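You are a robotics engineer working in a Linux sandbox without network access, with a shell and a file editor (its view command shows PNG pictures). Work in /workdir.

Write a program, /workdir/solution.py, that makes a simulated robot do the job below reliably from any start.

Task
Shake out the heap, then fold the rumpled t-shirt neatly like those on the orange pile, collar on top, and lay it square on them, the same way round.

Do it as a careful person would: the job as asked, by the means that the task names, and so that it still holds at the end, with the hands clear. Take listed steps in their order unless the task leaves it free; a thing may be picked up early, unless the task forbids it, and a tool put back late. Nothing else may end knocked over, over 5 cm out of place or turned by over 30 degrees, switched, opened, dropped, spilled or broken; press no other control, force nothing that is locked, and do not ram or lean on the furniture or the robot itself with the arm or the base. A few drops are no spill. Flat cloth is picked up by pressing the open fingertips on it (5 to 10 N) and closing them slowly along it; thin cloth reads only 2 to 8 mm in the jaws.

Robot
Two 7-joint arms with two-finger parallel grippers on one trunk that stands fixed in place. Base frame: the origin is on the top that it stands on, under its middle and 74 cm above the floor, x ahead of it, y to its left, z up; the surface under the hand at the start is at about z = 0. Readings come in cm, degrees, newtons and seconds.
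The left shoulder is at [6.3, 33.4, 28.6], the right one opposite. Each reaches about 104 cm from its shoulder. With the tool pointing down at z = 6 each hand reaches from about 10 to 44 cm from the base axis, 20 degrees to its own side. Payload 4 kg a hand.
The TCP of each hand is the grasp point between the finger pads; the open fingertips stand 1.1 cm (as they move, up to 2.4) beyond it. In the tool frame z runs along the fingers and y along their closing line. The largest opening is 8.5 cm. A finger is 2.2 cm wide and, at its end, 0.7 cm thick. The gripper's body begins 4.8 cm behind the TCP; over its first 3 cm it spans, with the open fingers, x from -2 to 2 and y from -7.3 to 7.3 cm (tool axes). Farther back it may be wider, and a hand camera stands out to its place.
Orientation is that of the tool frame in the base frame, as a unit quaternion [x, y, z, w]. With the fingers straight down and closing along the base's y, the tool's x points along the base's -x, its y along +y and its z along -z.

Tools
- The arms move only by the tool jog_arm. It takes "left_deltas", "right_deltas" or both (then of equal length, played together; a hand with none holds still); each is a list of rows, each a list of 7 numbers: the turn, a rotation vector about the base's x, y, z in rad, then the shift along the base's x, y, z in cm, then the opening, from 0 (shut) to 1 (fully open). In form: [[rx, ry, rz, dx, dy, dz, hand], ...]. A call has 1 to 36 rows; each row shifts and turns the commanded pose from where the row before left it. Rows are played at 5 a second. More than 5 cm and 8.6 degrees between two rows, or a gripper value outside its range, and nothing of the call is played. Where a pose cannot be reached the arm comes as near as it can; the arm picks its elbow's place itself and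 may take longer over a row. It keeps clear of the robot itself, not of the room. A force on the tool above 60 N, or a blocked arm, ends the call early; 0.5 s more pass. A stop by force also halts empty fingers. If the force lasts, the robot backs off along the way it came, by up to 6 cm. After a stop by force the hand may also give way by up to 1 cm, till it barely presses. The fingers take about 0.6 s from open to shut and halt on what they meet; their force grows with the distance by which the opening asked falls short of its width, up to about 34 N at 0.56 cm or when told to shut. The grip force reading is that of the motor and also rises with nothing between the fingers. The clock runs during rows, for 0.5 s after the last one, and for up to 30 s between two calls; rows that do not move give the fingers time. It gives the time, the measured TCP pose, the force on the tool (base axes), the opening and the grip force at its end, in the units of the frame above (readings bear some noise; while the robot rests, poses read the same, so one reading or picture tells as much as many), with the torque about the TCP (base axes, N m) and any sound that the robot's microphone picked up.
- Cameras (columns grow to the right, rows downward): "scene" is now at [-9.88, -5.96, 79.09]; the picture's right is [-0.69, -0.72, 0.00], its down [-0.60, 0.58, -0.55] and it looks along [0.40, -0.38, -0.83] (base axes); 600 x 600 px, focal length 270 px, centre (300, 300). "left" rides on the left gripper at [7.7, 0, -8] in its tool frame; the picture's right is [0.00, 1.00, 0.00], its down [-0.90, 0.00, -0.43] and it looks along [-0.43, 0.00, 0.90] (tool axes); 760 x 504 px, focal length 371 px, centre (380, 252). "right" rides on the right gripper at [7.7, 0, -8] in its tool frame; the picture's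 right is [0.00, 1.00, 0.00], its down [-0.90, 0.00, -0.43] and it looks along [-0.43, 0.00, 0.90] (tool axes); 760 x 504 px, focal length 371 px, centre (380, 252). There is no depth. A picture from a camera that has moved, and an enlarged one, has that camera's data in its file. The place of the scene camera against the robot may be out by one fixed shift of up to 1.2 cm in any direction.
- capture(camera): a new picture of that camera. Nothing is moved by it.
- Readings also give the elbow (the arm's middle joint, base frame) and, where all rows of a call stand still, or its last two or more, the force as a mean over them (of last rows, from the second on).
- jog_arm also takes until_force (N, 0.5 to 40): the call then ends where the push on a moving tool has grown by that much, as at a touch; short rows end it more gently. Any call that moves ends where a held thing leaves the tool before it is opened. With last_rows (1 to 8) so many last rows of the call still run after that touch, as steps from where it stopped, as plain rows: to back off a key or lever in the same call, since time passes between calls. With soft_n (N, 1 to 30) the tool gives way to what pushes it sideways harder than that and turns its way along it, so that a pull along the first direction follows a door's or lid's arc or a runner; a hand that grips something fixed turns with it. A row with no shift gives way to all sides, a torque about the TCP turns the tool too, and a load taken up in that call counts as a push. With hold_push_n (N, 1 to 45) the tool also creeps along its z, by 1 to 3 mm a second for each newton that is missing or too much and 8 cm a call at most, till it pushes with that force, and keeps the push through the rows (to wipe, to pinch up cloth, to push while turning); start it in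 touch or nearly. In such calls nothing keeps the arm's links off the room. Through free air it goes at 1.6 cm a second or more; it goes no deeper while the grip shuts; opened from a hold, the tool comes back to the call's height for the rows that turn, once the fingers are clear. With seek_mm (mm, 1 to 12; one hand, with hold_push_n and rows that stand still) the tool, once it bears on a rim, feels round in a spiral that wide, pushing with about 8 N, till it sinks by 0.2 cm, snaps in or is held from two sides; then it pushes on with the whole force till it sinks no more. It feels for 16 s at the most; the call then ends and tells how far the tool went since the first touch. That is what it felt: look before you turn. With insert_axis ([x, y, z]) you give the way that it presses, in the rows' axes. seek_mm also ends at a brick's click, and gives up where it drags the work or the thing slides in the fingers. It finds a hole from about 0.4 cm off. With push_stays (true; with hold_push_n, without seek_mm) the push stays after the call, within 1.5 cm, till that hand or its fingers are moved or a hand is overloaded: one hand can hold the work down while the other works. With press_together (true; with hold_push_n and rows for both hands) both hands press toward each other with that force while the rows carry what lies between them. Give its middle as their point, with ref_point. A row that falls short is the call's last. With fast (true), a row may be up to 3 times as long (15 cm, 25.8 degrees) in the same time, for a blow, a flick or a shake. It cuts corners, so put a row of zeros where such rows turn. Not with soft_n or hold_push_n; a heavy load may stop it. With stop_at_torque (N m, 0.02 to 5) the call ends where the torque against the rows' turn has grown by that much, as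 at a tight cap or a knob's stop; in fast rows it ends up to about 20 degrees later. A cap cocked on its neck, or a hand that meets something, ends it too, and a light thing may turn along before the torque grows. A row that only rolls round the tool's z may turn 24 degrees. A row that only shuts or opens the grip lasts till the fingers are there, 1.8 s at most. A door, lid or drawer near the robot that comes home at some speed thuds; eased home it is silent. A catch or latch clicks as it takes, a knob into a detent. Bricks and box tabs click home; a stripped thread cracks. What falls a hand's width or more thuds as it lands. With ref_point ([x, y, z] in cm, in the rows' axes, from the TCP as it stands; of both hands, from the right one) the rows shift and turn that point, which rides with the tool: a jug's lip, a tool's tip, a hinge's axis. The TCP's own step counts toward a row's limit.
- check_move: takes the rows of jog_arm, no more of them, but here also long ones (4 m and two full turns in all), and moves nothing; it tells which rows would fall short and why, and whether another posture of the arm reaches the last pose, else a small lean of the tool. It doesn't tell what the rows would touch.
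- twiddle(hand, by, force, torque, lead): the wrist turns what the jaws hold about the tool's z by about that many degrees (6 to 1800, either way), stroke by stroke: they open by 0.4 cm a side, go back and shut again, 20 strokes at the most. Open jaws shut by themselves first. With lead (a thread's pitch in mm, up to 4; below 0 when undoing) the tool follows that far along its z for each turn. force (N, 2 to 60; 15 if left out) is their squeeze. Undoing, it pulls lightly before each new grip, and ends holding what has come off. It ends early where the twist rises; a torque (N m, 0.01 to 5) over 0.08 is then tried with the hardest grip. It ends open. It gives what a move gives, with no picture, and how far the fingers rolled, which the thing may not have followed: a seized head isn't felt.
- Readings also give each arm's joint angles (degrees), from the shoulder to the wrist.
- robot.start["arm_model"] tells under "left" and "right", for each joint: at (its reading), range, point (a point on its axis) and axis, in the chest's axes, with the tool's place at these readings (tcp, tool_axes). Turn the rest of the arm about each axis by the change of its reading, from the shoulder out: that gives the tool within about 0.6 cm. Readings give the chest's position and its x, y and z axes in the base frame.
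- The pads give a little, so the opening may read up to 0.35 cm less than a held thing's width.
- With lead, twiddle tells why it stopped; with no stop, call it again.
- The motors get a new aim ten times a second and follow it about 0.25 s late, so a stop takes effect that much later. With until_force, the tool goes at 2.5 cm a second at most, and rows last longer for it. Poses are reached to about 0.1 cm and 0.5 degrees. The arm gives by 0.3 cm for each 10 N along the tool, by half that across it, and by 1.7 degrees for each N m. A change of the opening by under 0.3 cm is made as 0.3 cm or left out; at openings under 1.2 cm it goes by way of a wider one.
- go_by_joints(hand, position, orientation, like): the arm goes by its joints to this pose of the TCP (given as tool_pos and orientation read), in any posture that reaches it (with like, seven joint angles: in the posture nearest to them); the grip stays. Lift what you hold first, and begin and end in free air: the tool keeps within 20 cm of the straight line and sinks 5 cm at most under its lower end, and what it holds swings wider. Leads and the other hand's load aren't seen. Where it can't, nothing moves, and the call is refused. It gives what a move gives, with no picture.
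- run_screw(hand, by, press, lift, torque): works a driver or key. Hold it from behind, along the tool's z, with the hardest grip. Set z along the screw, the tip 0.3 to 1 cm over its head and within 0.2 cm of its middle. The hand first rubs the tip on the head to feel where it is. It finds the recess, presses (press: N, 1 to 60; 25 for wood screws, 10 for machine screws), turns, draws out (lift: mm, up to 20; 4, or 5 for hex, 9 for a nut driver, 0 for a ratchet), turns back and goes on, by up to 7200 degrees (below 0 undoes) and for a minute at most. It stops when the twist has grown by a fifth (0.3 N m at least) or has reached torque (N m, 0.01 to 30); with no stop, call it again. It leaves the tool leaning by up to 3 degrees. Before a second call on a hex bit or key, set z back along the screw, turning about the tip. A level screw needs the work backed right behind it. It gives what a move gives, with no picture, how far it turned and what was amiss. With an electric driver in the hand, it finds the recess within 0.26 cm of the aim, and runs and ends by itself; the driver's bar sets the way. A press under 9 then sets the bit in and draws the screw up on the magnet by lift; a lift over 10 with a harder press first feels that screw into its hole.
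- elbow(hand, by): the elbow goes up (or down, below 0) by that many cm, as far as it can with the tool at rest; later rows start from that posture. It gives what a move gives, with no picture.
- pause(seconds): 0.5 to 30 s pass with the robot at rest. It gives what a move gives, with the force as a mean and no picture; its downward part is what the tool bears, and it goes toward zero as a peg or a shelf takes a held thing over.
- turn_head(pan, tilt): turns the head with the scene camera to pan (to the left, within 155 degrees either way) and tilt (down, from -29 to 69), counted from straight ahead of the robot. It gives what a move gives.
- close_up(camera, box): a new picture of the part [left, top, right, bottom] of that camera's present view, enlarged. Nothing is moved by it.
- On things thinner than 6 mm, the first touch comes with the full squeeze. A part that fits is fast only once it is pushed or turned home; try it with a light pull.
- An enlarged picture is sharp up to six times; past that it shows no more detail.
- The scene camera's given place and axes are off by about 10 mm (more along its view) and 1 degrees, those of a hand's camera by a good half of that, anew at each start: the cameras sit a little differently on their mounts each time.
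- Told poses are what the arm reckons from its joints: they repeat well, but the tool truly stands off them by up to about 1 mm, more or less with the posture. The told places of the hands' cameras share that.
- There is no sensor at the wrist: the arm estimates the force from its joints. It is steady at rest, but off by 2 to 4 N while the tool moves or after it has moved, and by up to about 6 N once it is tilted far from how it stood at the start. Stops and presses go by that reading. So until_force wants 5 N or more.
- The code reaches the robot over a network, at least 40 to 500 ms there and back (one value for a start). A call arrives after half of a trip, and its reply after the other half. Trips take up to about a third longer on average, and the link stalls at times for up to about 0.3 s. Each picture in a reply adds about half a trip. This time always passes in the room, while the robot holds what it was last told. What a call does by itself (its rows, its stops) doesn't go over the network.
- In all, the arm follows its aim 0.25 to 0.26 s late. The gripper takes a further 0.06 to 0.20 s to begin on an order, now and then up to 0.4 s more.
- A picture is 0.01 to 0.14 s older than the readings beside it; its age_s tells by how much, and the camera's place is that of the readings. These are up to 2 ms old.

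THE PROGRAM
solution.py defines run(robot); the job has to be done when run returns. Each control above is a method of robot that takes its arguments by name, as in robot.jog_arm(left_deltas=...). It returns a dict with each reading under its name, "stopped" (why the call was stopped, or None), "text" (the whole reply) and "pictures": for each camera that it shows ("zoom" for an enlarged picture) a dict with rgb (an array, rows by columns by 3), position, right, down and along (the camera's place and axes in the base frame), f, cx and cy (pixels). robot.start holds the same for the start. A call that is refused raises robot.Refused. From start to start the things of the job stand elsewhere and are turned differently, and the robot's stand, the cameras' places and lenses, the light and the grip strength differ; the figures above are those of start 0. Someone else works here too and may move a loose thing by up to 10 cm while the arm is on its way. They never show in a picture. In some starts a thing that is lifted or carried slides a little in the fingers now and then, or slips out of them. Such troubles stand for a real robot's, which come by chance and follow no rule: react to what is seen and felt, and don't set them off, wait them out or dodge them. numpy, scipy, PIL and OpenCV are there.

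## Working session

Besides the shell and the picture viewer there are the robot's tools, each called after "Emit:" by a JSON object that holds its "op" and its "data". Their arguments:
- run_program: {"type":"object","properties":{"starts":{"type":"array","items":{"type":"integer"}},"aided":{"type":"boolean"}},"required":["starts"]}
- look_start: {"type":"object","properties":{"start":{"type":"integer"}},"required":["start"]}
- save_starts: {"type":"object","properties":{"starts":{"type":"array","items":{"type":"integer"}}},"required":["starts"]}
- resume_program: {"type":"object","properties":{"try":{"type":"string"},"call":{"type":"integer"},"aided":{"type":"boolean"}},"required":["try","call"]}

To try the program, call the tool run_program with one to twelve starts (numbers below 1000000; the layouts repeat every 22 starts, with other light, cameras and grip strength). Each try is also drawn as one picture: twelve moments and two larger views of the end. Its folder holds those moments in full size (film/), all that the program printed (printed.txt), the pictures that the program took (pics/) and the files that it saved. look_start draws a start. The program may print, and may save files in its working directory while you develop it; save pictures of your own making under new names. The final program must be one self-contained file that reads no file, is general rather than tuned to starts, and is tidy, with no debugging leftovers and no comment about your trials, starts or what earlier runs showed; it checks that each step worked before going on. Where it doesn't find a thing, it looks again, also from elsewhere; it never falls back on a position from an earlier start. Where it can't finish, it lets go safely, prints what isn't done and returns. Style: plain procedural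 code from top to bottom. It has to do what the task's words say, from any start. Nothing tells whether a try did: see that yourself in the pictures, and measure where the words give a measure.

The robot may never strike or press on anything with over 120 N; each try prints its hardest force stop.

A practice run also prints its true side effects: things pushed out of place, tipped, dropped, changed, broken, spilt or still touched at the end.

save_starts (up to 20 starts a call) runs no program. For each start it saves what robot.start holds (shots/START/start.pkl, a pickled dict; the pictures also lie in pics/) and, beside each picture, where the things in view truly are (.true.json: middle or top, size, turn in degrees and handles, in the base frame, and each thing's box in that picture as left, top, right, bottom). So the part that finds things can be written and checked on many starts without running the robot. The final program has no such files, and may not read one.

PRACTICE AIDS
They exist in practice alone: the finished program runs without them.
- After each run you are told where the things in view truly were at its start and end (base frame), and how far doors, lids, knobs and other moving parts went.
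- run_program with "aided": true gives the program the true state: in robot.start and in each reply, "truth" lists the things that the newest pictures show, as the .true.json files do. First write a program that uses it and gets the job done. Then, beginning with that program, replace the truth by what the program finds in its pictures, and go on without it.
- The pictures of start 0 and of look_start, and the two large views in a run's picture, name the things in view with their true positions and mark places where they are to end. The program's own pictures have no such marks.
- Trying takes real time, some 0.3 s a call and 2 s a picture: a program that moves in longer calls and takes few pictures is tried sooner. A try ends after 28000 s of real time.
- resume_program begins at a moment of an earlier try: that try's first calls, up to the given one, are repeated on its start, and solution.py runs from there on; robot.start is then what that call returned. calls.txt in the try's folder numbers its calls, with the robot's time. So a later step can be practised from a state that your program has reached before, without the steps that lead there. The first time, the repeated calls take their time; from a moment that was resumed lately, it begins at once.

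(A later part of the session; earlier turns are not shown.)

```bash
cd /workdir; ls; wc -l src/*.py; ls dev; ls runs | tail -20
```

```text
__pycache__
dev
pics
runs
shots
solution.py
src
start0
view
   71 src/10_basics.py
  115 src/20_camera.py
  282 src/30_arms.py
  227 src/40_moves.py
  131 src/50_looking.py
  232 src/60_table.py
  127 src/70_grips.py
  223 src/75_shirt.py
  205 src/80_opening.py
  243 src/85_folding.py
   87 src/99_run.py
 1943 total
__pycache__
devtools.py
e1.py
e2.py
e3.py
e4.py
e5.py
e6.py
e7.py
e8.py
ed.py
fakebot.py
kin.py
layouts.py
lib0.py
lib1.py
m.py
mk.sh
mont.py
offline.py
old2_75_shirt.py
old2_80_opening.py
old2_85_folding.py
old_80_opening.py
old_85_folding.py
raw.py
sum.py
t_agree.py
t_base.py
t_cal.py
t_chk.py
t_close.py
t_corner.py
t_dry.py
t_el.py
t_end.py
t_fit.py
t_fr.py
t_guess.py
t_ik.py
t_lay.py
t_map.py
t_pile.py
t_pl.py
t_place.py
t_plan.py
t_post.py
t_reach.py
t_room.py
t_seq.py
t_sheet.py
t_stack.py
t_stretch.py
t_stuck.py
t_sv.py
t_tail.py
t_tpl.py
t_tw.py
t_two.py
t_wall.py
t_z.py
t_zb.py
util.py
v15
v16
015_start2
015_start20
015_start3
015_start5
015_start6
015_start7
015_start8
015_start9
016_start22
016_start23
016_start24
016_start25
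016_start27
016_start29
016_start30
016_start31
016_start36
016_start39
016_start40
016_start42
```

```bash
cd /workdir; cat src/10_basics.py src/20_camera.py src/30_arms.py
```

```text
import cv2
import numpy as np
from functools import cache as remembered
from itertools import islice, product
from scipy.ndimage import distance_transform_edt, map_coordinates
from scipy.optimize import least_squares
from scipy.spatial.transform import Rotation
from scipy.stats import theilslopes
from types import SimpleNamespace

HANDS = ("left", "right")
OTHER = {"left": "right", "right": "left"}
SIGNS = {"left": 1, "right": -1}
UP = np.array([0.0, 0.0, 1.0])

# What the program knows so far: the robot, its last reading, the room, the pile and the cameras' mounts.
known = SimpleNamespace()


class Failed(Exception):
    """A step did not work."""


class Missed(Failed):
    """The fingers did not get hold of the cloth, which lies about as before."""


class Untidy(Failed):
    """The shirt does not lie as the next step needs it."""


def unit(degrees):
    a = np.radians(degrees)
    return np.stack([np.cos(a), np.sin(a)], -1)


def angle(v):
    v = np.asarray(v)
    return np.degrees(np.arctan2(v[..., 1], v[..., 0]))


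def wrap(degrees):
    return (degrees + 180) % 360 - 180


def length(v):
    return np.linalg.norm(v, axis=-1)


def normed(v):
    return v / np.maximum(length(v), 1e-9)[..., None]


def at(xy, z):
    """Points of the table's plan, raised to the height z."""
    xy = np.asarray(xy, float)[..., :2]
    return np.concatenate([xy, np.broadcast_to(z, xy.shape[:-1])[..., None]], -1)


def placed(points, frames):
    """Points given in a frame's own axes, in the base frame; a frame is [x, y, heading of its x axis]."""
    points, frames = np.asarray(points, float), np.asarray(frames, float)[..., None, :]
    xy = frames[..., :2] + points[..., :1] * unit(frames[..., 2]) + points[..., 1:2] * unit(frames[..., 2] + 90)
    return xy if points.shape[-1] == 2 else at(xy, points[..., 2])


def within(xy, frame):
    """Points of the base frame in the axes of the frame."""
    return (np.asarray(xy)[..., :2] - frame[:2]) @ unit(frame[2] + np.array([0, 90])).T


# ---------------------------------------------------------------- cameras and the room

TABLE_WIDTH = 70.0


def corrected(pic, mount):
    """The picture with its camera shifted (cm) and turned (degrees) along the camera's own axes."""
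    told = np.array([pic["right"], pic["down"], pic["along"]], float)
    right, down, along = Rotation.from_rotvec(np.radians(mount[3:])).as_matrix() @ told
    return dict(pic, position=pic["position"] + mount[:3] @ told, right=right, down=down, along=along)


def project(pic, points):
    d = np.asarray(points, float) - pic["position"]
    depth = np.maximum(d @ pic["along"], 1e-3)
    return np.stack([pic["cx"] - 0.5 + pic["f"] * (d @ pic["right"]) / depth,
                     pic["cy"] - 0.5 + pic["f"] * (d @ pic["down"]) / depth], -1)


def ray(pic, pixels):
    pixels = np.asarray(pixels, float) + 0.5
    return (pic["along"] + (pixels[..., :1] - pic["cx"]) / pic["f"] * pic["right"]
            + (pixels[..., 1:] - pic["cy"]) / pic["f"] * pic["down"])


def sample(image, pixels, outside=0):
    pixels = np.clip(pixels, -1e4, 1e4).astype(np.float32)
    return cv2.remap(image, pixels[..., 0], pixels[..., 1], cv2.INTER_LINEAR, borderValue=outside)


def redness(rgb):
    """About 0 on grey things and 0.4 or more on orange cloth, whatever the light."""
    rgb = cv2.GaussianBlur(rgb.astype(np.float32), (0, 0), 0.8)
    return (rgb[..., 0] - rgb[..., 2]) / (rgb[..., 0] + rgb[..., 2] + 12)


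def grey_brightness(pic):
    """Log brightness of the picture; NaN on and near cloth and the robot."""
    light = cv2.GaussianBlur(pic["rgb"].astype(np.float32).mean(2), (0, 0), 0.8)
    hidden = (redness(pic["rgb"]) > 0.25) | pic["robot"]
    hidden = cv2.dilate(hidden.astype(np.uint8), np.ones((7, 7))) > 0
    return np.where(hidden, np.nan, np.log(light + 5)).astype(np.float32)


def find_corner(pics):
    """The heading of the back wall and the distances of the back and end walls, roughly."""
    grid = np.stack(np.meshgrid(*[np.arange(-110, 110, 0.5)] * 2), -1)
    votes = []
    for pic in pics:
        plan = sample(grey_brightness(pic), project(pic, at(grid, 0)), np.nan)
        dy, dx = np.gradient(cv2.GaussianBlur(plan, (0, 0), 1.0), 0.5)
        edge = np.hypot(dx, dy) > 0.03
        votes.append(np.c_[grid[edge], angle(np.c_[dx[edge], dy[edge]]), np.minimum(np.hypot(dx, dy)[edge], 0.15)])
    votes = np.vstack(votes)
    distances = np.arange(15, 110, 0.5)

    def strongest_line(votes, heading):
        v = votes[abs(wrap(votes[:, 2] - heading)) < 6]
        weight = np.histogram(v[:, :2] @ unit(heading), distances, weights=v[:, 3])[0]
        weight = np.convolve(weight, [1, 2, 3, 3, 3, 2, 1], "same")
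        return weight.max(), distances[weight.argmax()]

    corners = []
    for heading in range(360):
        weight, back = strongest_line(votes, heading)
        on_table = abs(back - votes[:, :2] @ unit(heading) - TABLE_WIDTH / 2) < TABLE_WIDTH / 2 - 4
        end_weight, end = strongest_line(votes[on_table], heading + 90)
        corners.append((weight * end_weight, heading, back, end))
    return np.array(max(corners)[1:])


def wall_foot(room, wall, along, beyond=0.0):
    """Points where the table meets the back (0) or end (1) wall, so far from their corner."""
    normal, side = unit(room[0] + 90 * wall), unit(room[0] + 90 - 90 * wall)
    xy = (room[1 + wall] + np.asarray(beyond))[..., None] * normal + (room[2 - wall] - along)[..., None] * side
    return at(xy, 0)


def edge_pixels(pic, light, room, wall, reach):
    """Pixels within reach (cm) of a wall's foot at which the dark table gives way to the light wall."""
    along = np.arange(2.0, (130, 62)[wall], 1.0)
    beyond = np.arange(-reach - 1, reach + 1, 0.05)
    pixels = project(pic, wall_foot(room, wall, along[:, None], beyond[None]))
    rise = np.gradient(cv2.GaussianBlur(sample(light, pixels, np.nan), (0, 0), 2.5, sigmaY=0.01), 0.05, axis=1)
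    rise = np.nan_to_num(rise, nan=-1)[:, 16:-16]
    best = rise.argmax(1)
    rows = np.flatnonzero((rise.max(1) > 0.2) & (best > 0) & (best < rise.shape[1] - 1))
    return pixels[rows, best[rows] + 16]


def calibrate(shots, room):
    """Fit the walls and the three cameras' mounts so that all pictures agree on the walls' feet."""
    cameras = ("scene",) + HANDS
    spread = np.array([[0.9] * 3 + [0.7] * 3, [0.4] * 3 + [0.4] * 3, [0.4] * 3 + [0.4] * 3])
    lights = [grey_brightness(pic) for _, pic in shots]
    x = np.r_[room, np.zeros(18)]

    def views(x):
        return [corrected(pic, x[3:].reshape(3, 6)[cameras.index(name)]) for name, pic in shots]

    def misfit(x, edges):
        pics, out = views(x), [x[3:] / spread.ravel()]
        for shot, wall, pixels in edges:
            ends = wall_foot(x, wall, np.array([0.0, 50.0])) - pics[shot]["position"]
            off = normed(ray(pics[shot], pixels)) @ normed(np.cross(*ends)) / 0.004
            out.append(off / np.sqrt(1 + (off / 2) ** 2))
        return np.concatenate(out)

    for reach in (5, 2.5, 1.2):
        edges = [(i, wall, edge_pixels(pic, lights[i], x, wall, reach))
                 for i, pic in enumerate(views(x)) for wall in (0, 1)]
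        x = least_squares(misfit, x, args=([e for e in edges if len(e[2]) > 6],), max_nfev=25).x
    return x[:3], dict(zip(cameras, x[3:].reshape(3, 6)))


# ---------------------------------------------------------------- the arms' geometry
# A pose is [x, y, z, yaw, lean x, lean y, opening]: yaw is the heading of the hand's camera side, the lean is
# how far (degrees) and which way the fingers point off straight down, and the opening is in cm.

UPPER_ARM, FOREARM, HAND = 42.1, 31.4, 31.0
FULL_OPENING, PINCH_OPENING = 8.5, 3.5
# Balls (x, y, z, radius) in the tool's frame that cover the hand; the first four open with the fingers.
HAND_BALLS = np.array([[0, 0.3, 1.0, 1.2], [0, -0.3, 1.0, 1.2], [0, 1.5, -2.5, 1.7], [0, -1.5, -2.5, 1.7],
                       [0, 5.2, -7, 2.0], [0, -5.2, -7, 2.0], [0, 0, -9, 4.0], [8.3, 0, -9.2, 3.0],
                       [5, 2.7, -15.5, 2.6], [5, -2.7, -15.5, 2.6], [0, 0, -15, 4.5], [0, 0, -23, 5.2],
                       [0, 0, -HAND, 7.0]])
RADII = np.r_[HAND_BALLS[:, 3], 6.0, 6.0, 7.5, 6.5, 6.5, 6.5]
ELBOW_DRIFT = np.r_[np.zeros(len(HAND_BALLS)), 1.0, 2.0, 3.0, 1.0]  # more room for an elbow that is not known
LEANS = np.vstack([[0, 0]] + [tilt * unit(np.arange(0, 360, 360 / n)) for tilt, n in
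                              ((10, 8), (20, 12), (30, 16), (42, 16), (55, 16), (70, 20), (85, 20))])


def changed(pose, shift=(0, 0, 0), opening=None):
    """The pose, shifted and with another opening."""
    pose = np.array(pose, float)
    pose[..., :3] += shift
    if opening is not None:
        pose[..., 6] = opening
    return pose


def tool_turn(poses):
    poses = np.atleast_2d(poses)
    zero = np.zeros(len(poses))
    return (Rotation.from_rotvec(np.radians(np.c_[poses[:, 5], -poses[:, 4], zero]))
            * Rotation.from_rotvec(np.radians(np.c_[zero, zero, poses[:, 3]])) * Rotation.from_quat([1, 0, 0, 0]))


def poses_of(places, turns, opening):
    """Poses for the TCP's places and the tool's turns."""
    fingers = turns.apply(UP).reshape(-1, 3)
    lean = normed(fingers[:, :2]) * np.degrees(np.arccos(np.clip(-fingers[:, 2:], -1, 1)))
    upright = Rotation.from_rotvec(np.radians(np.c_[-lean[:, 1], lean[:, 0], 0 * lean[:, 0]])) * turns
    return np.c_[np.reshape(places, (-1, 3)), angle(upright.apply([1, 0, 0])), lean, np.full(len(lean), opening)]


def chain(hand, joints):
    """For rows of joint angles: a point on each joint's axis, the axes, and the tool's place and turn."""
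    model, joints = known.model[hand], np.atleast_2d(joints)
    turn, shift, points, axes = np.eye(3)[None], known.chest[None], [], []
    for point, axis, change in zip(model["point"], model["axis"], np.radians(joints - model["at"]).T):
        step = Rotation.from_rotvec(change[:, None] * normed(axis)).as_matrix()
        place = turn @ point + shift
        turn = turn @ step
        shift = place - turn @ point
        points.append(turn @ point + shift)
        axes.append(turn @ axis)
    return np.stack(points, 1), np.stack(axes, 1), turn @ model["tcp"] + shift, turn @ model["tool_axes"].T


def joint_room(hand, joints):
    low, high = known.model[hand]["range"].T
    return np.minimum(joints - low, high - joints)


def stepped(hand, joints, pose, free=1.0):
    """The joint angles after the smallest move of the free joints toward the pose, which is how the arm moves."""
    points, axes, tcp, turn = chain(hand, joints)
    slopes = np.concatenate([np.cross(axes, tcp[:, None] - points), 30 * axes], 2).transpose(0, 2, 1)
    error = np.c_[pose[:3] - tcp, 30 * (tool_turn(pose) * Rotation.from_matrix(turn).inv()).as_rotvec()]
    for _ in range(3):
        step = np.degrees(np.linalg.pinv(slopes * free, 1e-3) @ error[..., None])[..., 0]
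        after = joints + step / np.maximum(abs(step).max(1, keepdims=True) / 25, 1)
        if joint_room(hand, after).min() > -1e-6:
            break
        free = free * (joint_room(hand, after) > 0)[:, None]
    return np.clip(after, *known.model[hand]["range"].T)


def postures(hand, pose):
    """Joint angles that reach the pose with the elbow straight up, and swung a little to either side."""
    heading = angle(arm_shape(hand, pose)[0][0, len(HAND_BALLS) - 1] - known.shoulder[hand])
    ways = np.sign(known.model[hand]["axis"][:, 2])
    joints = np.array([[heading * ways[0], 25, twist, 85, 0, 75, (pose[3] - heading) * ways[6]]
                       for twist in (0, -20, 20, -40, 40)])
    for _ in range(14):
        joints = stepped(hand, joints, pose, np.arange(7) != 2)
    return joints[length(chain(hand, joints)[2] - pose[:3]) < 0.5]


def arm_shape(hand, poses, joints=None):
    """The balls that cover the arm at each pose, and the room (about cm) that its joints have left.

    Without joint angles, the elbow is taken to point straight up.
    """
    poses = np.atleast_2d(poses)
    axes, shoulder = tool_turn(poses).as_matrix(), known.shoulder[hand]
    local = np.tile(HAND_BALLS[:, :3], (len(poses), 1, 1))
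    local[:, :4, 1] += np.sign(HAND_BALLS[:4, 1]) * poses[:, 6:] / 2
    balls = poses[:, None, :3] + local @ axes.transpose(0, 2, 1)
    wrist = balls[:, -1]
    if joints is None:
        span, out = length(wrist - shoulder), normed(wrist - shoulder)
        cos = np.clip((UPPER_ARM ** 2 + span ** 2 - FOREARM ** 2) / (2 * UPPER_ARM * span), -1, 1)[:, None]
        elbow = shoulder + UPPER_ARM * (cos * out + np.sqrt(1 - cos ** 2) * normed(UP - out[:, 2:] * out))
        forearm, heading = normed(wrist - elbow), angle(out)
        bend = np.degrees(np.arccos(np.clip((forearm * axes[:, :, 2]).sum(1), -1, 1)))
        hinge, level = np.cross(forearm, axes[:, :, 2]), at(unit(heading + 90), 0)
        hinge = hinge * np.sign((hinge * level).sum(1, keepdims=True) + 0.1) + 0.05 * level
        roll = angle(np.c_[-(hinge * axes[:, :, 1]).sum(1), (hinge * axes[:, :, 0]).sum(1)])
        roll = poses[:, 3] - heading + wrap(roll - poses[:, 3] + heading)
        forward = ((elbow - shoulder)[:, :2] * unit(heading)).sum(1)
        room = np.minimum.reduce([72.5 - span, span - 25, (114 - bend) / 3, 0.7 + bend / 9, (166 - abs(roll)) / 5,
                                  length(wrist[:, :2] - shoulder[:2]) - 12, (135 - abs(heading)) / 5,
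                                  (forward + 22) / 6])
    else:
        points, _, tcp, turn = chain(hand, joints)
        short = length(tcp - poses[:, :3]) + 10 * length((turn - axes).reshape(-1, 9))
        elbow, room = points[:, 3], np.atleast_2d(joint_room(hand, joints)).min(1) / 4 + 1.2
        room = room - 2 * np.maximum(short - 0.5, 0) * (room < 2.5)
    links = [wrist + (elbow - wrist) * k for k in (1 / 3, 2 / 3, 1)]
    links += [elbow + (shoulder - elbow) * k for k in (1 / 3, 2 / 3, 1)]
    return np.concatenate([balls, np.stack(links, 1)], 1), room


def present_shape(hand):
    return arm_shape(hand, known.pose[hand], np.array(known.reading[hand + "_joint angles"]))[0]


def wall_distances(xy):
    """How far points are from the back wall and from the end wall."""
    xy = np.asarray(xy)[..., :2]
    return known.room[1] - xy @ unit(known.room[0]), known.room[2] - xy @ unit(known.room[0] + 90)


def gaps(balls, radii, others, other_radii):
    d = balls[..., :, None, :] - others[..., None, :, :]
    return (np.sqrt(np.einsum("...i,...i", d, d)) - radii[:, None] - other_radii).min((-1, -2))


def pile_distance(xy):
    beyond = abs(within(xy, known.pile)) - known.pile_size / 2
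    return length(np.maximum(beyond, 0)) + np.minimum(beyond.max(-1), 0)


def room_clearance(balls, drift=0.0):
    """The least room (cm) between an arm's balls and the walls, the table and the pile."""
    moving, radii, n = balls[:, :-2], RADII[:-2], len(HAND_BALLS)
    rooms = [np.minimum(*wall_distances(moving)) - radii - drift, (moving[..., 2] - radii)[:, 4:] - 1]
    if known.pile is not None:
        rooms.append(np.maximum(pile_distance(moving[:, 2:n]), moving[:, 2:n, 2] - known.pile_top) - radii[2:n] + 1.5)
    return np.hstack(rooms).min(1)


def clearance(hand, poses, other_balls=None, joints=None):
    """The least room (about cm) that each pose leaves: to joint limits, the room, the trunk and both arms."""
    balls, play_left = arm_shape(hand, poses, joints)
    moving, radii, n = balls[:, :-2], RADII[:-2], len(HAND_BALLS)
    trunk = np.hypot(np.maximum(abs(moving[..., 0] + 2) - 4, 0), moving[..., 1]) - 5 - radii
    rooms = [play_left, room_clearance(balls, ELBOW_DRIFT if joints is None else 0), trunk.min(1),
             gaps(balls[:, :n], RADII[:n], balls[:, -2:], RADII[-2:])]
    for shoulder in known.shoulder.values():
        above = np.maximum(moving[:, :n, 2] - shoulder[2], 0)
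        rooms.append((np.hypot(length(moving[:, :n, :2] - shoulder[:2]), above) - 5 - radii[:n]).min(1))
    if other_balls is not None:
        rooms.append(gaps(balls[:, 4:-1], RADII[4:-1], other_balls[..., 4:, :], RADII[4:]) - 1)
    return np.minimum.reduce(rooms)


def between(poses, count):
    """The path through the poses with so many steps to each leg."""
    poses = np.asarray(poses, float)
    part = np.arange(1, count + 1)[:, None] / count
    steps = poses[..., :-1, None, :] + part * np.diff(poses, axis=-2)[..., None, :]
    return steps.reshape(*poses.shape[:-2], -1, poses.shape[-1])


def other_shape(hand, paths):
    """The balls of the other arm: along its path if it has one, else where it is."""
    return arm_shape(OTHER[hand], paths[OTHER[hand]])[0] if OTHER[hand] in paths else present_shape(OTHER[hand])


def path_clearance(paths):
    """The least room along the hands' paths (of equal length); a hand without one stays where it is."""
    dense = {h: between(paths[h], 4) for h in paths}
    return min(clearance(h, dense[h], other_shape(h, dense)).min() for h in paths)


def strain(room):
    return np.maximum(3.5 - room, 0) ** 2 + 40 * np.maximum(1 - room, 0)


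def opened(poses, outward):
    """The poses with the fingers open, the inner one where the shut fingertips were."""
    poses = np.atleast_2d(poses)
    _, across, along = tool_turn(poses).as_matrix().transpose(2, 0, 1)
    sweep = across * np.sign(across[:, :2] @ unit(outward))[:, None] * PINCH_OPENING / 2
    return changed(poses, sweep + along * (finger_length(0) - finger_length(PINCH_OPENING)), PINCH_OPENING)


def best_leans(hand, points, yaws, outward, others):
    """For the best of the yaws: (cost, poses) with the shut fingertips at the points, leaning only as needed.

    With an outward heading the path starts with a pinch, which needs both fingertips level.
    """
    best = (np.inf, None)
    for yaw, extra in sorted(yaws, key=lambda option: option[1]):
        if extra > best[0]:
            break
        first = known.pose[hand][None, 4:6] if outward is None else np.arange(-40, 41, 10)[:, None] * unit(yaw[0])
        total, before, came, stages = np.zeros(len(first)), first, [], []
        for i, point in enumerate(points):
            leans = np.vstack([first, LEANS[length(LEANS) < 45 + 1.5 * point[2]]]) if i else first
            poses = np.c_[np.tile([*point, yaw[i]], (len(leans), 1)), leans, np.zeros(len(leans))]
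            poses[:, :3] = hand_point(poses)
            room = clearance(hand, poses if i or outward is None else opened(poses, outward),
                             None if others is None else others[i % len(others)])
            change = length(leans[:, None] - before[None])
            ways = total + 0.12 * change + 0.002 * change ** 2
            came.append(ways.argmin(1))
            total, before = ways.min(1) + strain(room) + (0.02 if i else 0.08) * length(leans), leans
            stages.append(poses)
            if total.min() + extra > best[0]:
                break
        else:
            picks = [int(total.argmin())]
            for step in came[:0:-1]:
                picks.insert(0, step[picks[0]])
            best = total.min() + extra, np.array([stage[k] for stage, k in zip(stages, picks)])
    return best


def finger_length(opening):
    """How far the fingertips stand beyond the TCP."""
    return np.minimum(np.sqrt(5.71 ** 2 - (np.asarray(opening) / 2 - 0.49) ** 2) - 3.2, 2.45)


def hand_point(tip_poses):
    """Where the TCP is when the fingertips are at the pose's point; leaning tips stand on their lower edge."""
    tip_poses = np.atleast_2d(tip_poses)
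    axes = tool_turn(tip_poses).as_matrix()
    return (tip_poses[:, :3] - finger_length(tip_poses[:, 6:]) * axes[:, :, 2]
            + 0.9 * abs(axes[:, 2, :1]) * UP)


def yaw_choices(hand, point, closing, slack):
    """(yaw, cost) for each way to have the fingers close within slack degrees of a heading."""
    heading = angle(point[:2] - known.shoulder[hand][:2])
    yaws = []
    for off in np.arange(-slack, slack + 1, 15 if slack < 60 else 30):
        for side in (90, -90):
            yaw = heading + wrap(closing + off + side - heading)
            if abs(yaw - heading) < 165:
                yaws.append((yaw, 0.08 * abs(off) * (slack < 90) + 0.015 * abs(yaw - heading)))
    return yaws


def brushing_cost(left, right):
    """The cost of cloth, hanging between these points of the two hands, coming near the trunk or a shoulder."""
    left, right = left[..., None, :2], right[..., None, :2]
    posts = np.array([known.chest, *known.shoulder.values()])[:, :2] - left
    part = np.clip((posts * (right - left)).sum(-1) / (length(right - left) ** 2 + 1), 0, 1)
    return np.maximum(12 - length(posts - part[..., None] * (right - left)), 0).max((-1, -2)) ** 2


def plan_strokes(points, outward=None, slack=15, turn=0.0):
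    """(cost, poses) for one or both hands' fingertips to run through their points together.

    The hands turn by about turn (in all, or up to each point). With outward, the heading from the cloth to its
    edge, the first points are pinches; without, the hands go on from where they are.
    """
    paths, costs = {}, {}
    for hand in (list(points) * 2)[:2 * len(points) - 1]:
        other, part = OTHER[hand], np.linspace(0, 1, len(points[hand]))
        turns = turn * part if np.isscalar(turn) else np.asarray(turn)
        in_the_way = other in paths or (other not in points and not known.pose[other][6])
        if outward is None:
            yaws = [(known.pose[hand][3] + turns + off * part, 0.06 * abs(off))
                    for off in range(-slack, slack + 1, 30 if slack > 15 else 15)]
        else:
            yaws = [(yaw + turns, cost) for yaw, cost in yaw_choices(hand, points[hand][0], outward, slack)]
        costs[hand], paths[hand] = best_leans(hand, np.asarray(points[hand], float), yaws, outward,
                                              other_shape(hand, paths) if in_the_way else None)
    brushing = brushing_cost(*(between(path, 3) for path in paths.values())) if len(paths) == 2 else 0
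    return sum(costs.values()) + strain(path_clearance(paths) + 1) + brushing, paths
```

```bash
cd /workdir; cat src/40_moves.py src/50_looking.py
```

```text
# ---------------------------------------------------------------- moving

def measured_pose(hand, near_yaw):
    pose = poses_of(known.reading[hand + "_tool_pos"], Rotation.from_quat(known.reading[hand + "_orientation"]),
                    min(known.reading[hand + "_width"], FULL_OPENING))[0]
    pose[3] = near_yaw + wrap(pose[3] - near_yaw)
    return pose


def joints_now(hand):
    return np.array(known.reading[hand + "_joint angles"])


def fingertips(hand):
    pose = known.pose[hand]
    return 2 * pose[:3] - hand_point(pose)[0]


def rows_through(paths, step=4.8, turn=8.0):
    """The hands' paths, cut into equal numbers of poses a row apart."""
    counts = np.max([np.maximum(length(np.diff(path[:, :3], axis=0)) / step, length(np.diff(path[:, 3:6], axis=0)) / turn)
                     for path in paths.values()], 0)
    counts = np.maximum(np.ceil(counts - 1e-6), 1).astype(int)
    return {h: np.vstack([path[:1]] + [between(path[i:i + 2], n) for i, n in enumerate(counts)])
            for h, path in paths.items()}


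def from_here(paths):
    return {h: np.vstack([known.pose[h], path]) for h, path in paths.items()}


def foreseen(hand, starts, poses):
    """The joint angles at each of the poses (first axis) for each start, as the elbow drifts on the way."""
    joints = [np.atleast_2d(starts)]
    for pose in between(poses, 2):
        joints.append(stepped(hand, joints[-1], pose))
    return np.array(joints[::2])


def foreseen_room(hand, starts, rows):
    """The room that the arm will have at each row, for each of its starting postures, and its joint angles."""
    other, joints = OTHER[hand], foreseen(hand, starts, rows[hand])
    beside = present_shape(other)
    if other in rows:
        beside = arm_shape(other, rows[other], foreseen(other, joints_now(other), rows[other])[:, 0])[0]
    return np.array([clearance(hand, rows[hand], beside, joints[:, k]) for k in range(joints.shape[1])]), joints


def swing_room(hand, posture):
    """The room that the arm has while its joints go straight to the posture."""
    joints = between([joints_now(hand), posture], 12)
    places, turns = chain(hand, joints)[2:]
    poses = poses_of(places, Rotation.from_matrix(turns), known.pose[hand][6])
    strayed = length(places - known.pose[hand][:3]).max()
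    return min(clearance(hand, poses, present_shape(OTHER[hand]), joints).min(), places[:, 2].min() - 5,
               (20 if known.pose[hand][6] else 6) - strayed)


@remembered
def other_postures(hand, *all_joints):
    """The postures into which the arm can swing from these joint angles, with its tool staying about where it is."""
    return [posture for posture in postures(hand, known.pose[hand]) if swing_room(hand, posture) > 1]


def plan_postures(paths):
    """(cost, postures) from which the arms keep clearest along the paths, and end with elbows up and wrists not turned over."""
    count = len(next(iter(paths.values())))
    rows = rows_through(from_here({**paths, **{h: [known.pose[h]] * count for h in HANDS if h not in paths}}))
    total, chosen = 0, {}
    for hand in rows:
        starts = np.vstack([joints_now(hand), *other_postures(hand, *(tuple(joints_now(h)) for h in HANDS))])
        room, joints = foreseen_room(hand, starts, rows)
        cost = strain(room[:, 1:]).max(1) + 0.05 * np.maximum(abs(joints[[0, -1], :, 2]) - 45, 0).sum(0)
        cost += 25 * ((joints[-1, :, 5] < 0) & (abs(joints[-1, :, 4]) > 90))
        cost[1:] += 2.5 + 0.01 * abs(starts[1:, 2])
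        total += cost.min()
        if cost.argmin():
            chosen[hand] = starts[cost.argmin()]
    return total, chosen


def ready_elbows(paths):
    """In free air: give each arm its best posture for the paths. True if they keep clear then."""
    for hand, posture in plan_postures(paths)[1].items():
        pose = known.pose[hand]
        log('   reset',hand,joints_now(hand),'->',posture)
        try:
            known.reading = known.robot.go_by_joints(hand=hand, position=pose[:3].tolist(), like=posture.tolist(),
                                                     orientation=tool_turn(pose).as_quat()[0].tolist())
        except known.robot.Refused as e:
            log('   refused',e)
            continue
        pose[:6] = measured_pose(hand, pose[3])[:6]
    rows = rows_through(from_here(paths))
    return not any(len(tight_rows(foreseen_room(h, joints_now(h), rows)[0][0])) for h in paths)


def tight_rows(room):
    return np.flatnonzero(room < min(-0.3, room[0] - 0.4))


def safe_rows(rows):
    """How many rows can be played before an arm comes too near the room. Elbows are raised where that helps."""
    count = len(next(iter(rows.values()))) - 1
    for hand in rows:
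        for last_try in (False, True):
            room, joints = foreseen_room(hand, joints_now(hand), rows)
            tight = tight_rows(room[0])
            if not len(tight) or abs(joints[tight[0], 0, 2]) < 30:
                break
            if tight[0] > 4:
                count = min(count, tight[0] - 3)
            if tight[0] > 4 or last_try or abs(joints[0, 0, 2]) < 25:
                break
            log('   raise',hand,tight)
            known.reading = known.robot.elbow(hand=hand, by=15)
        count = min([count, *(tight_rows(room_clearance(arm_shape(hand, rows[hand], joints[:, 0])[0])) - 1)])
    if count < 1:
        raise Failed("an arm would come too near something")
    return int(count)


def play(paths, step=4.8, **options):
    """Play the hands' lists of poses together, in rows of at most step cm. True if they were carried out."""
    rows = rows_through(from_here(paths), step, 24.0 if options.get("fast") else 8.0)
    while len(next(iter(rows.values()))) > 1:
        count, deltas = safe_rows({h: poses[:37] for h, poses in rows.items()}), {}
        for hand, poses in rows.items():
            turns = tool_turn(poses[:count + 1])
            deltas[hand + "_deltas"] = np.c_[(turns[1:] * turns[:-1].inv()).as_rotvec(),
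                                             np.diff(poses[:count + 1, :3], axis=0),
                                             np.clip(poses[1:count + 1, 6] / FULL_OPENING, 0, 1)].tolist()
            rows[hand], known.pose[hand] = poses[count:], poses[count].copy()
        known.reading = known.robot.jog_arm(**deltas, **options)
        for hand in paths:
            known.pose[hand][:6] = measured_pose(hand, known.pose[hand][3])[:6]
        if known.reading["stopped"] or "out of reach" in known.reading["text"]:
            return False
    return True


def duration(paths):
    """About how many rows the paths (poses along the last axis but one) take."""
    legs = np.diff(paths, axis=-2)
    return np.maximum(length(legs[..., :3]) / 4.8, length(legs[..., 3:6]) / 8).sum(-1)


def detours(hand, goal, count):
    """The straight way to the goal and random ways round, each through two poses in between."""
    rng, start, shoulder = np.random.default_rng(count), known.pose[hand], known.shoulder[hand][:2]
    ways = np.tile(start + np.array([[0], [1 / 3], [2 / 3], [1]]) * (goal - start), (count, 1, 1))
    size = np.linspace(0, 1, count)[:, None, None]
    part = np.sort(rng.random((count, 2, 1)), 1)
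    ways[1:, 1:3, 3:6] = (start + part * (goal - start))[1:, :, 3:6]
    ends = np.array([start[:2], goal[:2]]) - shoulder
    ways[1::2, 1:3, :2] = shoulder + np.linspace(*length(ends), 4)[1:3, None] * unit(np.linspace(*angle(ends), 4)[1:3])
    ways[:, 1:3, :3] += size * (rng.normal(0, 11, (count, 1, 3)) + rng.normal(0, 5, (count, 2, 3)))
    ways[:, 1:3, 4:6] += size * rng.normal(0, 14, (count, 1, 2))
    ways[:, 1:3, 2] = np.maximum(ways[:, 1:3, 2], min(start[2], goal[2]))
    return ways


def clear_ways(goals):
    """Clear ways for the hands to go to their goals together, the quickest first."""
    first, last = (path_clearance({h: [end[h]] * 2 for h in goals}) for end in (known.pose, goals))
    needed = np.interp(np.arange(21), [0, 7, 13, 20], np.minimum([first - 0.3, 1.5, 1.5, max(last - 0.3, -1)], 1.5))
    for count in (1, 40, 250):
        ways = {h: detours(h, goals[h], count) for h in goals}
        dense = {h: between(ways[h], 7).reshape(-1, 7) for h in goals}
        room = np.min([clearance(h, dense[h], other_shape(h, dense)).reshape(count, -1) for h in goals], 0)
        for k in np.argsort(np.max([duration(w) for w in ways.values()], 0)):
            if (room[k] > needed).all() and (k or count == 1):
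                yield {h: ways[h][k, 1 if k else 3:] for h in goals}


def cheapest(plans, good_enough):
    """The plan that costs least (its first item), trying no more once one is good enough."""
    best = (np.inf,)
    for plan in plans:
        best = min(best, plan, key=lambda option: option[0])
        if best[0] < good_enough:
            break
    return best


def went(goals):
    """Bring hands to their goal poses through free air: together if they can, else one after the other. True if so."""
    least = sum(strain(clearance(h, goals[h], other_shape(h, goals)))[0] for h in goals)
    plan = cheapest(((plan_postures(way)[0] + 0.3 * k, way) for k, way in enumerate(islice(clear_ways(goals), 12))), least + 12)
    if plan[0] < np.inf and ready_elbows(plan[1]):
        if not play(plan[1]):
            raise Missed("a hand was held up on its way")
        return True
    for hand in HANDS if len(goals) == 2 else ():
        if path_clearance({hand: [goals[hand]] * 2}) > 0 and went({hand: goals[hand]}):
            return went({OTHER[hand]: goals[OTHER[hand]]})
    return False


def travel(*options):
    """Bring hands to the first of the sets of goals to which there is a clear way."""
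    if not any(went(goals) for goals in options):
        raise Missed("no clear way for the hands")


def best_poses(poses, cost, count=4):
    """The few poses that cost least and differ from each other."""
    best, cost = [], cost.copy()
    for _ in range(count):
        best.append(poses[cost.argmin()])
        cost[duration(np.stack([0 * poses + best[-1], poses], 1)) < 4] = np.inf
    return best


def begin(robot):
    """Note the robot's shoulders and where its hands are."""
    known.robot, known.reading = robot, robot.start
    known.chest = np.array(robot.start["chest position"])
    known.model = model = {h: {k: np.array(v) for k, v in robot.start["arm_model"][h].items()} for h in HANDS}
    known.shoulder = {h: known.chest + [*model[h]["point"][0][:2], model[h]["point"][1][2]] for h in HANDS}
    known.pose, known.pile = {}, None
    for hand in HANDS:
        heading = angle(robot.start[hand + "_tool_pos"] - known.shoulder[hand])
        known.pose[hand] = measured_pose(hand, heading + joints_now(hand)[6] * model[hand]["axis"][6][2])
    known.mount = {camera: np.zeros(6) for camera in ("scene",) + HANDS}


# ---------------------------------------------------------------- looking

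PIXEL = 0.25  # cm, in plan views
CAMERA_PLACE = np.array([7.7, 0.0, -8.0])
CAMERA_SIGHT = np.array([-0.2, 0.0, 0.98])  # the middle of what the fingers leave free of a hand camera's view


def with_robot(pic, camera):
    """The picture with a mask of what the robot may hide in it."""
    balls = [between([[0, 0, 0, 6], [0, 0, 6, 6], [-1, 0, 26, 5.5], [-4, 0, 34, 3], [-11, 0, 56, 3]], 8)]
    for hand in HANDS:
        shape = np.c_[present_shape(hand)[0], RADII]
        own = len(HAND_BALLS) if hand == camera else 0
        links = np.vstack([shape[[-8, -7, -4, -1]], [*at(shape[-1], 3), 5.0]])
        balls += [shape[own:len(HAND_BALLS)], between(links[2:] if own else links, 8)]
    balls = np.vstack(balls)
    depth = (balls[:, :3] - pic["position"]) @ pic["along"]
    balls, depth = balls[depth > balls[:, 3] + 2], depth[depth > balls[:, 3] + 2]
    rim = normed(np.cross(balls[:, None, :3] - pic["position"], at(unit(np.arange(0, 360, 20)), 0) @ [
        pic["right"], pic["down"], pic["along"]]))
    mask = np.zeros(pic["rgb"].shape[:2], np.uint8)
    for outline in project(pic, balls[:, None, :3] + (balls[:, None, 3:] + 0.4) * rim):
        cv2.fillConvexPoly(mask, np.clip(outline, -8000, 8000).astype(np.int32), 1)
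    if camera != "scene":
        half = known.pose[camera][6] / 2
        to_camera = np.array([[0, 1, 0], [-0.903, 0, -0.43], [-0.43, 0, 0.903]]) * 1.0
        for side in (1, -1):
            finger = [[x, side * y, z] for x in (-1.6, 1.6) for y, z in
                      ((half - 0.5, 3), (half + 1.5, 3), (half + 3.5, -2), (8, -5), (0, -5), (half - 0.5, -3.5))]
            seen = (finger - CAMERA_PLACE) @ to_camera.T
            outline = [pic["cx"], pic["cy"]] + pic["f"] * seen[:, :2] / seen[:, 2:]
            cv2.fillConvexPoly(mask, cv2.convexHull(outline.astype(np.int32)), 1)
    return dict(pic, robot=(mask > 0) & (redness(pic["rgb"]) < 0.3))


def take_picture(camera, points=None):
    """A new picture; of the scene camera, the part that holds the points can be had enlarged."""
    if points is None:
        pic = known.robot.capture(camera=camera)["pictures"][camera]
    else:
        pixels = project(known.scene, points)
        middle, size = (pixels.min(0) + pixels.max(0)) / 2, min(np.ptp(pixels, axis=0).max() / 2 + 4, 299)
        middle = np.clip(middle, size, 600 - size)
        box = [int(v) for v in (*(middle - size), *(middle + size))]
        pic = known.robot.close_up(camera=camera, box=box)["pictures"]["zoom"]
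    return with_robot(corrected(pic, known.mount[camera]), camera)


def square(middle, size, step=PIXEL):
    steps = np.arange(-size / 2, size / 2, step)
    return np.stack(np.meshgrid(steps, steps), -1) + np.asarray(middle)[:2]


def view_of(pic, points):
    """What the picture shows at a grid of points: the colours, and what is seen and what is cloth."""
    pixels = project(pic, points)
    seen = sample((~pic["robot"]).astype(np.uint8), pixels) > 0
    return SimpleNamespace(rgb=sample(pic["rgb"], pixels), seen=seen, pic=pic, xy=points[..., :2], z=points[0, 0, 2],
                           cloth=seen & (sample(redness(pic["rgb"]), pixels) > 0.33))


def plan_view(pic, middle, size, z):
    """The picture as seen from straight above at the height z."""
    return view_of(pic, at(square(middle, size), z))


def disc(radius):
    size = 2 * int(round(radius / PIXEL)) + 1
    return cv2.getStructuringElement(cv2.MORPH_ELLIPSE, (size, size))


def blobs(mask, least=15):
    """The mask's patches of at least so many square cm, holes filled, the largest first."""
    mask = cv2.morphologyEx(mask.astype(np.uint8), cv2.MORPH_CLOSE, disc(0.5))
    outlines = sorted(cv2.findContours(mask, cv2.RETR_EXTERNAL, cv2.CHAIN_APPROX_NONE)[0], key=cv2.contourArea)
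    return [cv2.drawContours(np.zeros_like(mask), [o], 0, 1, -1) > 0
            for o in outlines[::-1] if cv2.contourArea(o) * PIXEL ** 2 >= least]


def viewing_poses(hand, target, distance, goals, not_yaws=(), slant=0.06):
    """Poses from which the hand's camera sees the target; slant is the cost of a degree off straight down."""
    heading = angle(target[:2] - known.shoulder[hand][:2])
    poses = np.array([[0, 0, 0, heading + roll, *lean, FULL_OPENING] for roll in range(-150, 151, 20)
                      for lean in LEANS[length(LEANS) < 60]])
    axes = tool_turn(poses).as_matrix()
    sight = axes @ CAMERA_SIGHT
    poses[:, :3] = target - distance * sight - axes @ CAMERA_PLACE
    other = other_shape(hand, goals)
    cost = (strain(clearance(hand, poses, other) - 1) + slant * np.degrees(np.arccos(-sight[:, 2]))
            + 0.1 * duration(np.stack([0 * poses + known.pose[hand], poses], 1)))
    for yaw in not_yaws:
        cost += 0.2 * np.maximum(70 - abs(wrap(poses[:, 3] - yaw)), 0)
    return best_poses(poses, cost)


def aim_head(target):
    d = np.asarray(target) - known.scene["position"]
    known.reading = known.robot.turn_head(pan=float(angle(d)),
                                          tilt=float(min(angle([length(d[:2]), -d[2]]), 65)))
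    known.scene = take_picture("scene")


def scene_picture(points):
    """An enlarged picture of the points from the scene camera, which turns to them if it has to."""
    if normed(points.mean(0) - known.scene["position"]) @ known.scene["along"] < 0.9:
        aim_head(points.mean(0))
    return take_picture("scene", points)


def survey():
    """Find the walls and set the cameras right against each other. Gives the pictures that were taken."""
    shots = [(camera, with_robot(pic, camera)) for camera, pic in known.robot.start["pictures"].items()]
    known.scene = dict(shots)["scene"]
    known.room = find_corner([pic for _, pic in shots])
    yaws = {h: [known.pose[h][3]] for h in HANDS}
    for along in (20, 35):
        options = {}
        for hand in HANDS:
            side = wall_distances(known.shoulder[hand])[1] > wall_distances(known.shoulder[OTHER[hand]])[1]
            target = wall_foot(known.room, 0, along + 30.0 * side, -16.0)
            options[hand] = viewing_poses(hand, target, 45, {h: o[0] for h, o in options.items()}, yaws[hand], 0.02)
        travel(*(dict(zip(options, poses)) for poses in zip(*options.values())))
        yaws = {h: yaws[h] + [known.pose[h][3]] for h in HANDS}
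        shots += [(hand, take_picture(hand)) for hand in HANDS]
        aim_head(at((wall_foot(known.room, 0, 0.0)[:2] * (0.7 if along == 20 else 0.25) + [10, 0]), 0))
        shots.append(("scene", known.scene))
    known.room, known.mount = calibrate(shots, known.room)
    known.scene = corrected(known.scene, known.mount["scene"])
    return [corrected(pic, known.mount[camera]) for camera, pic in shots]
```

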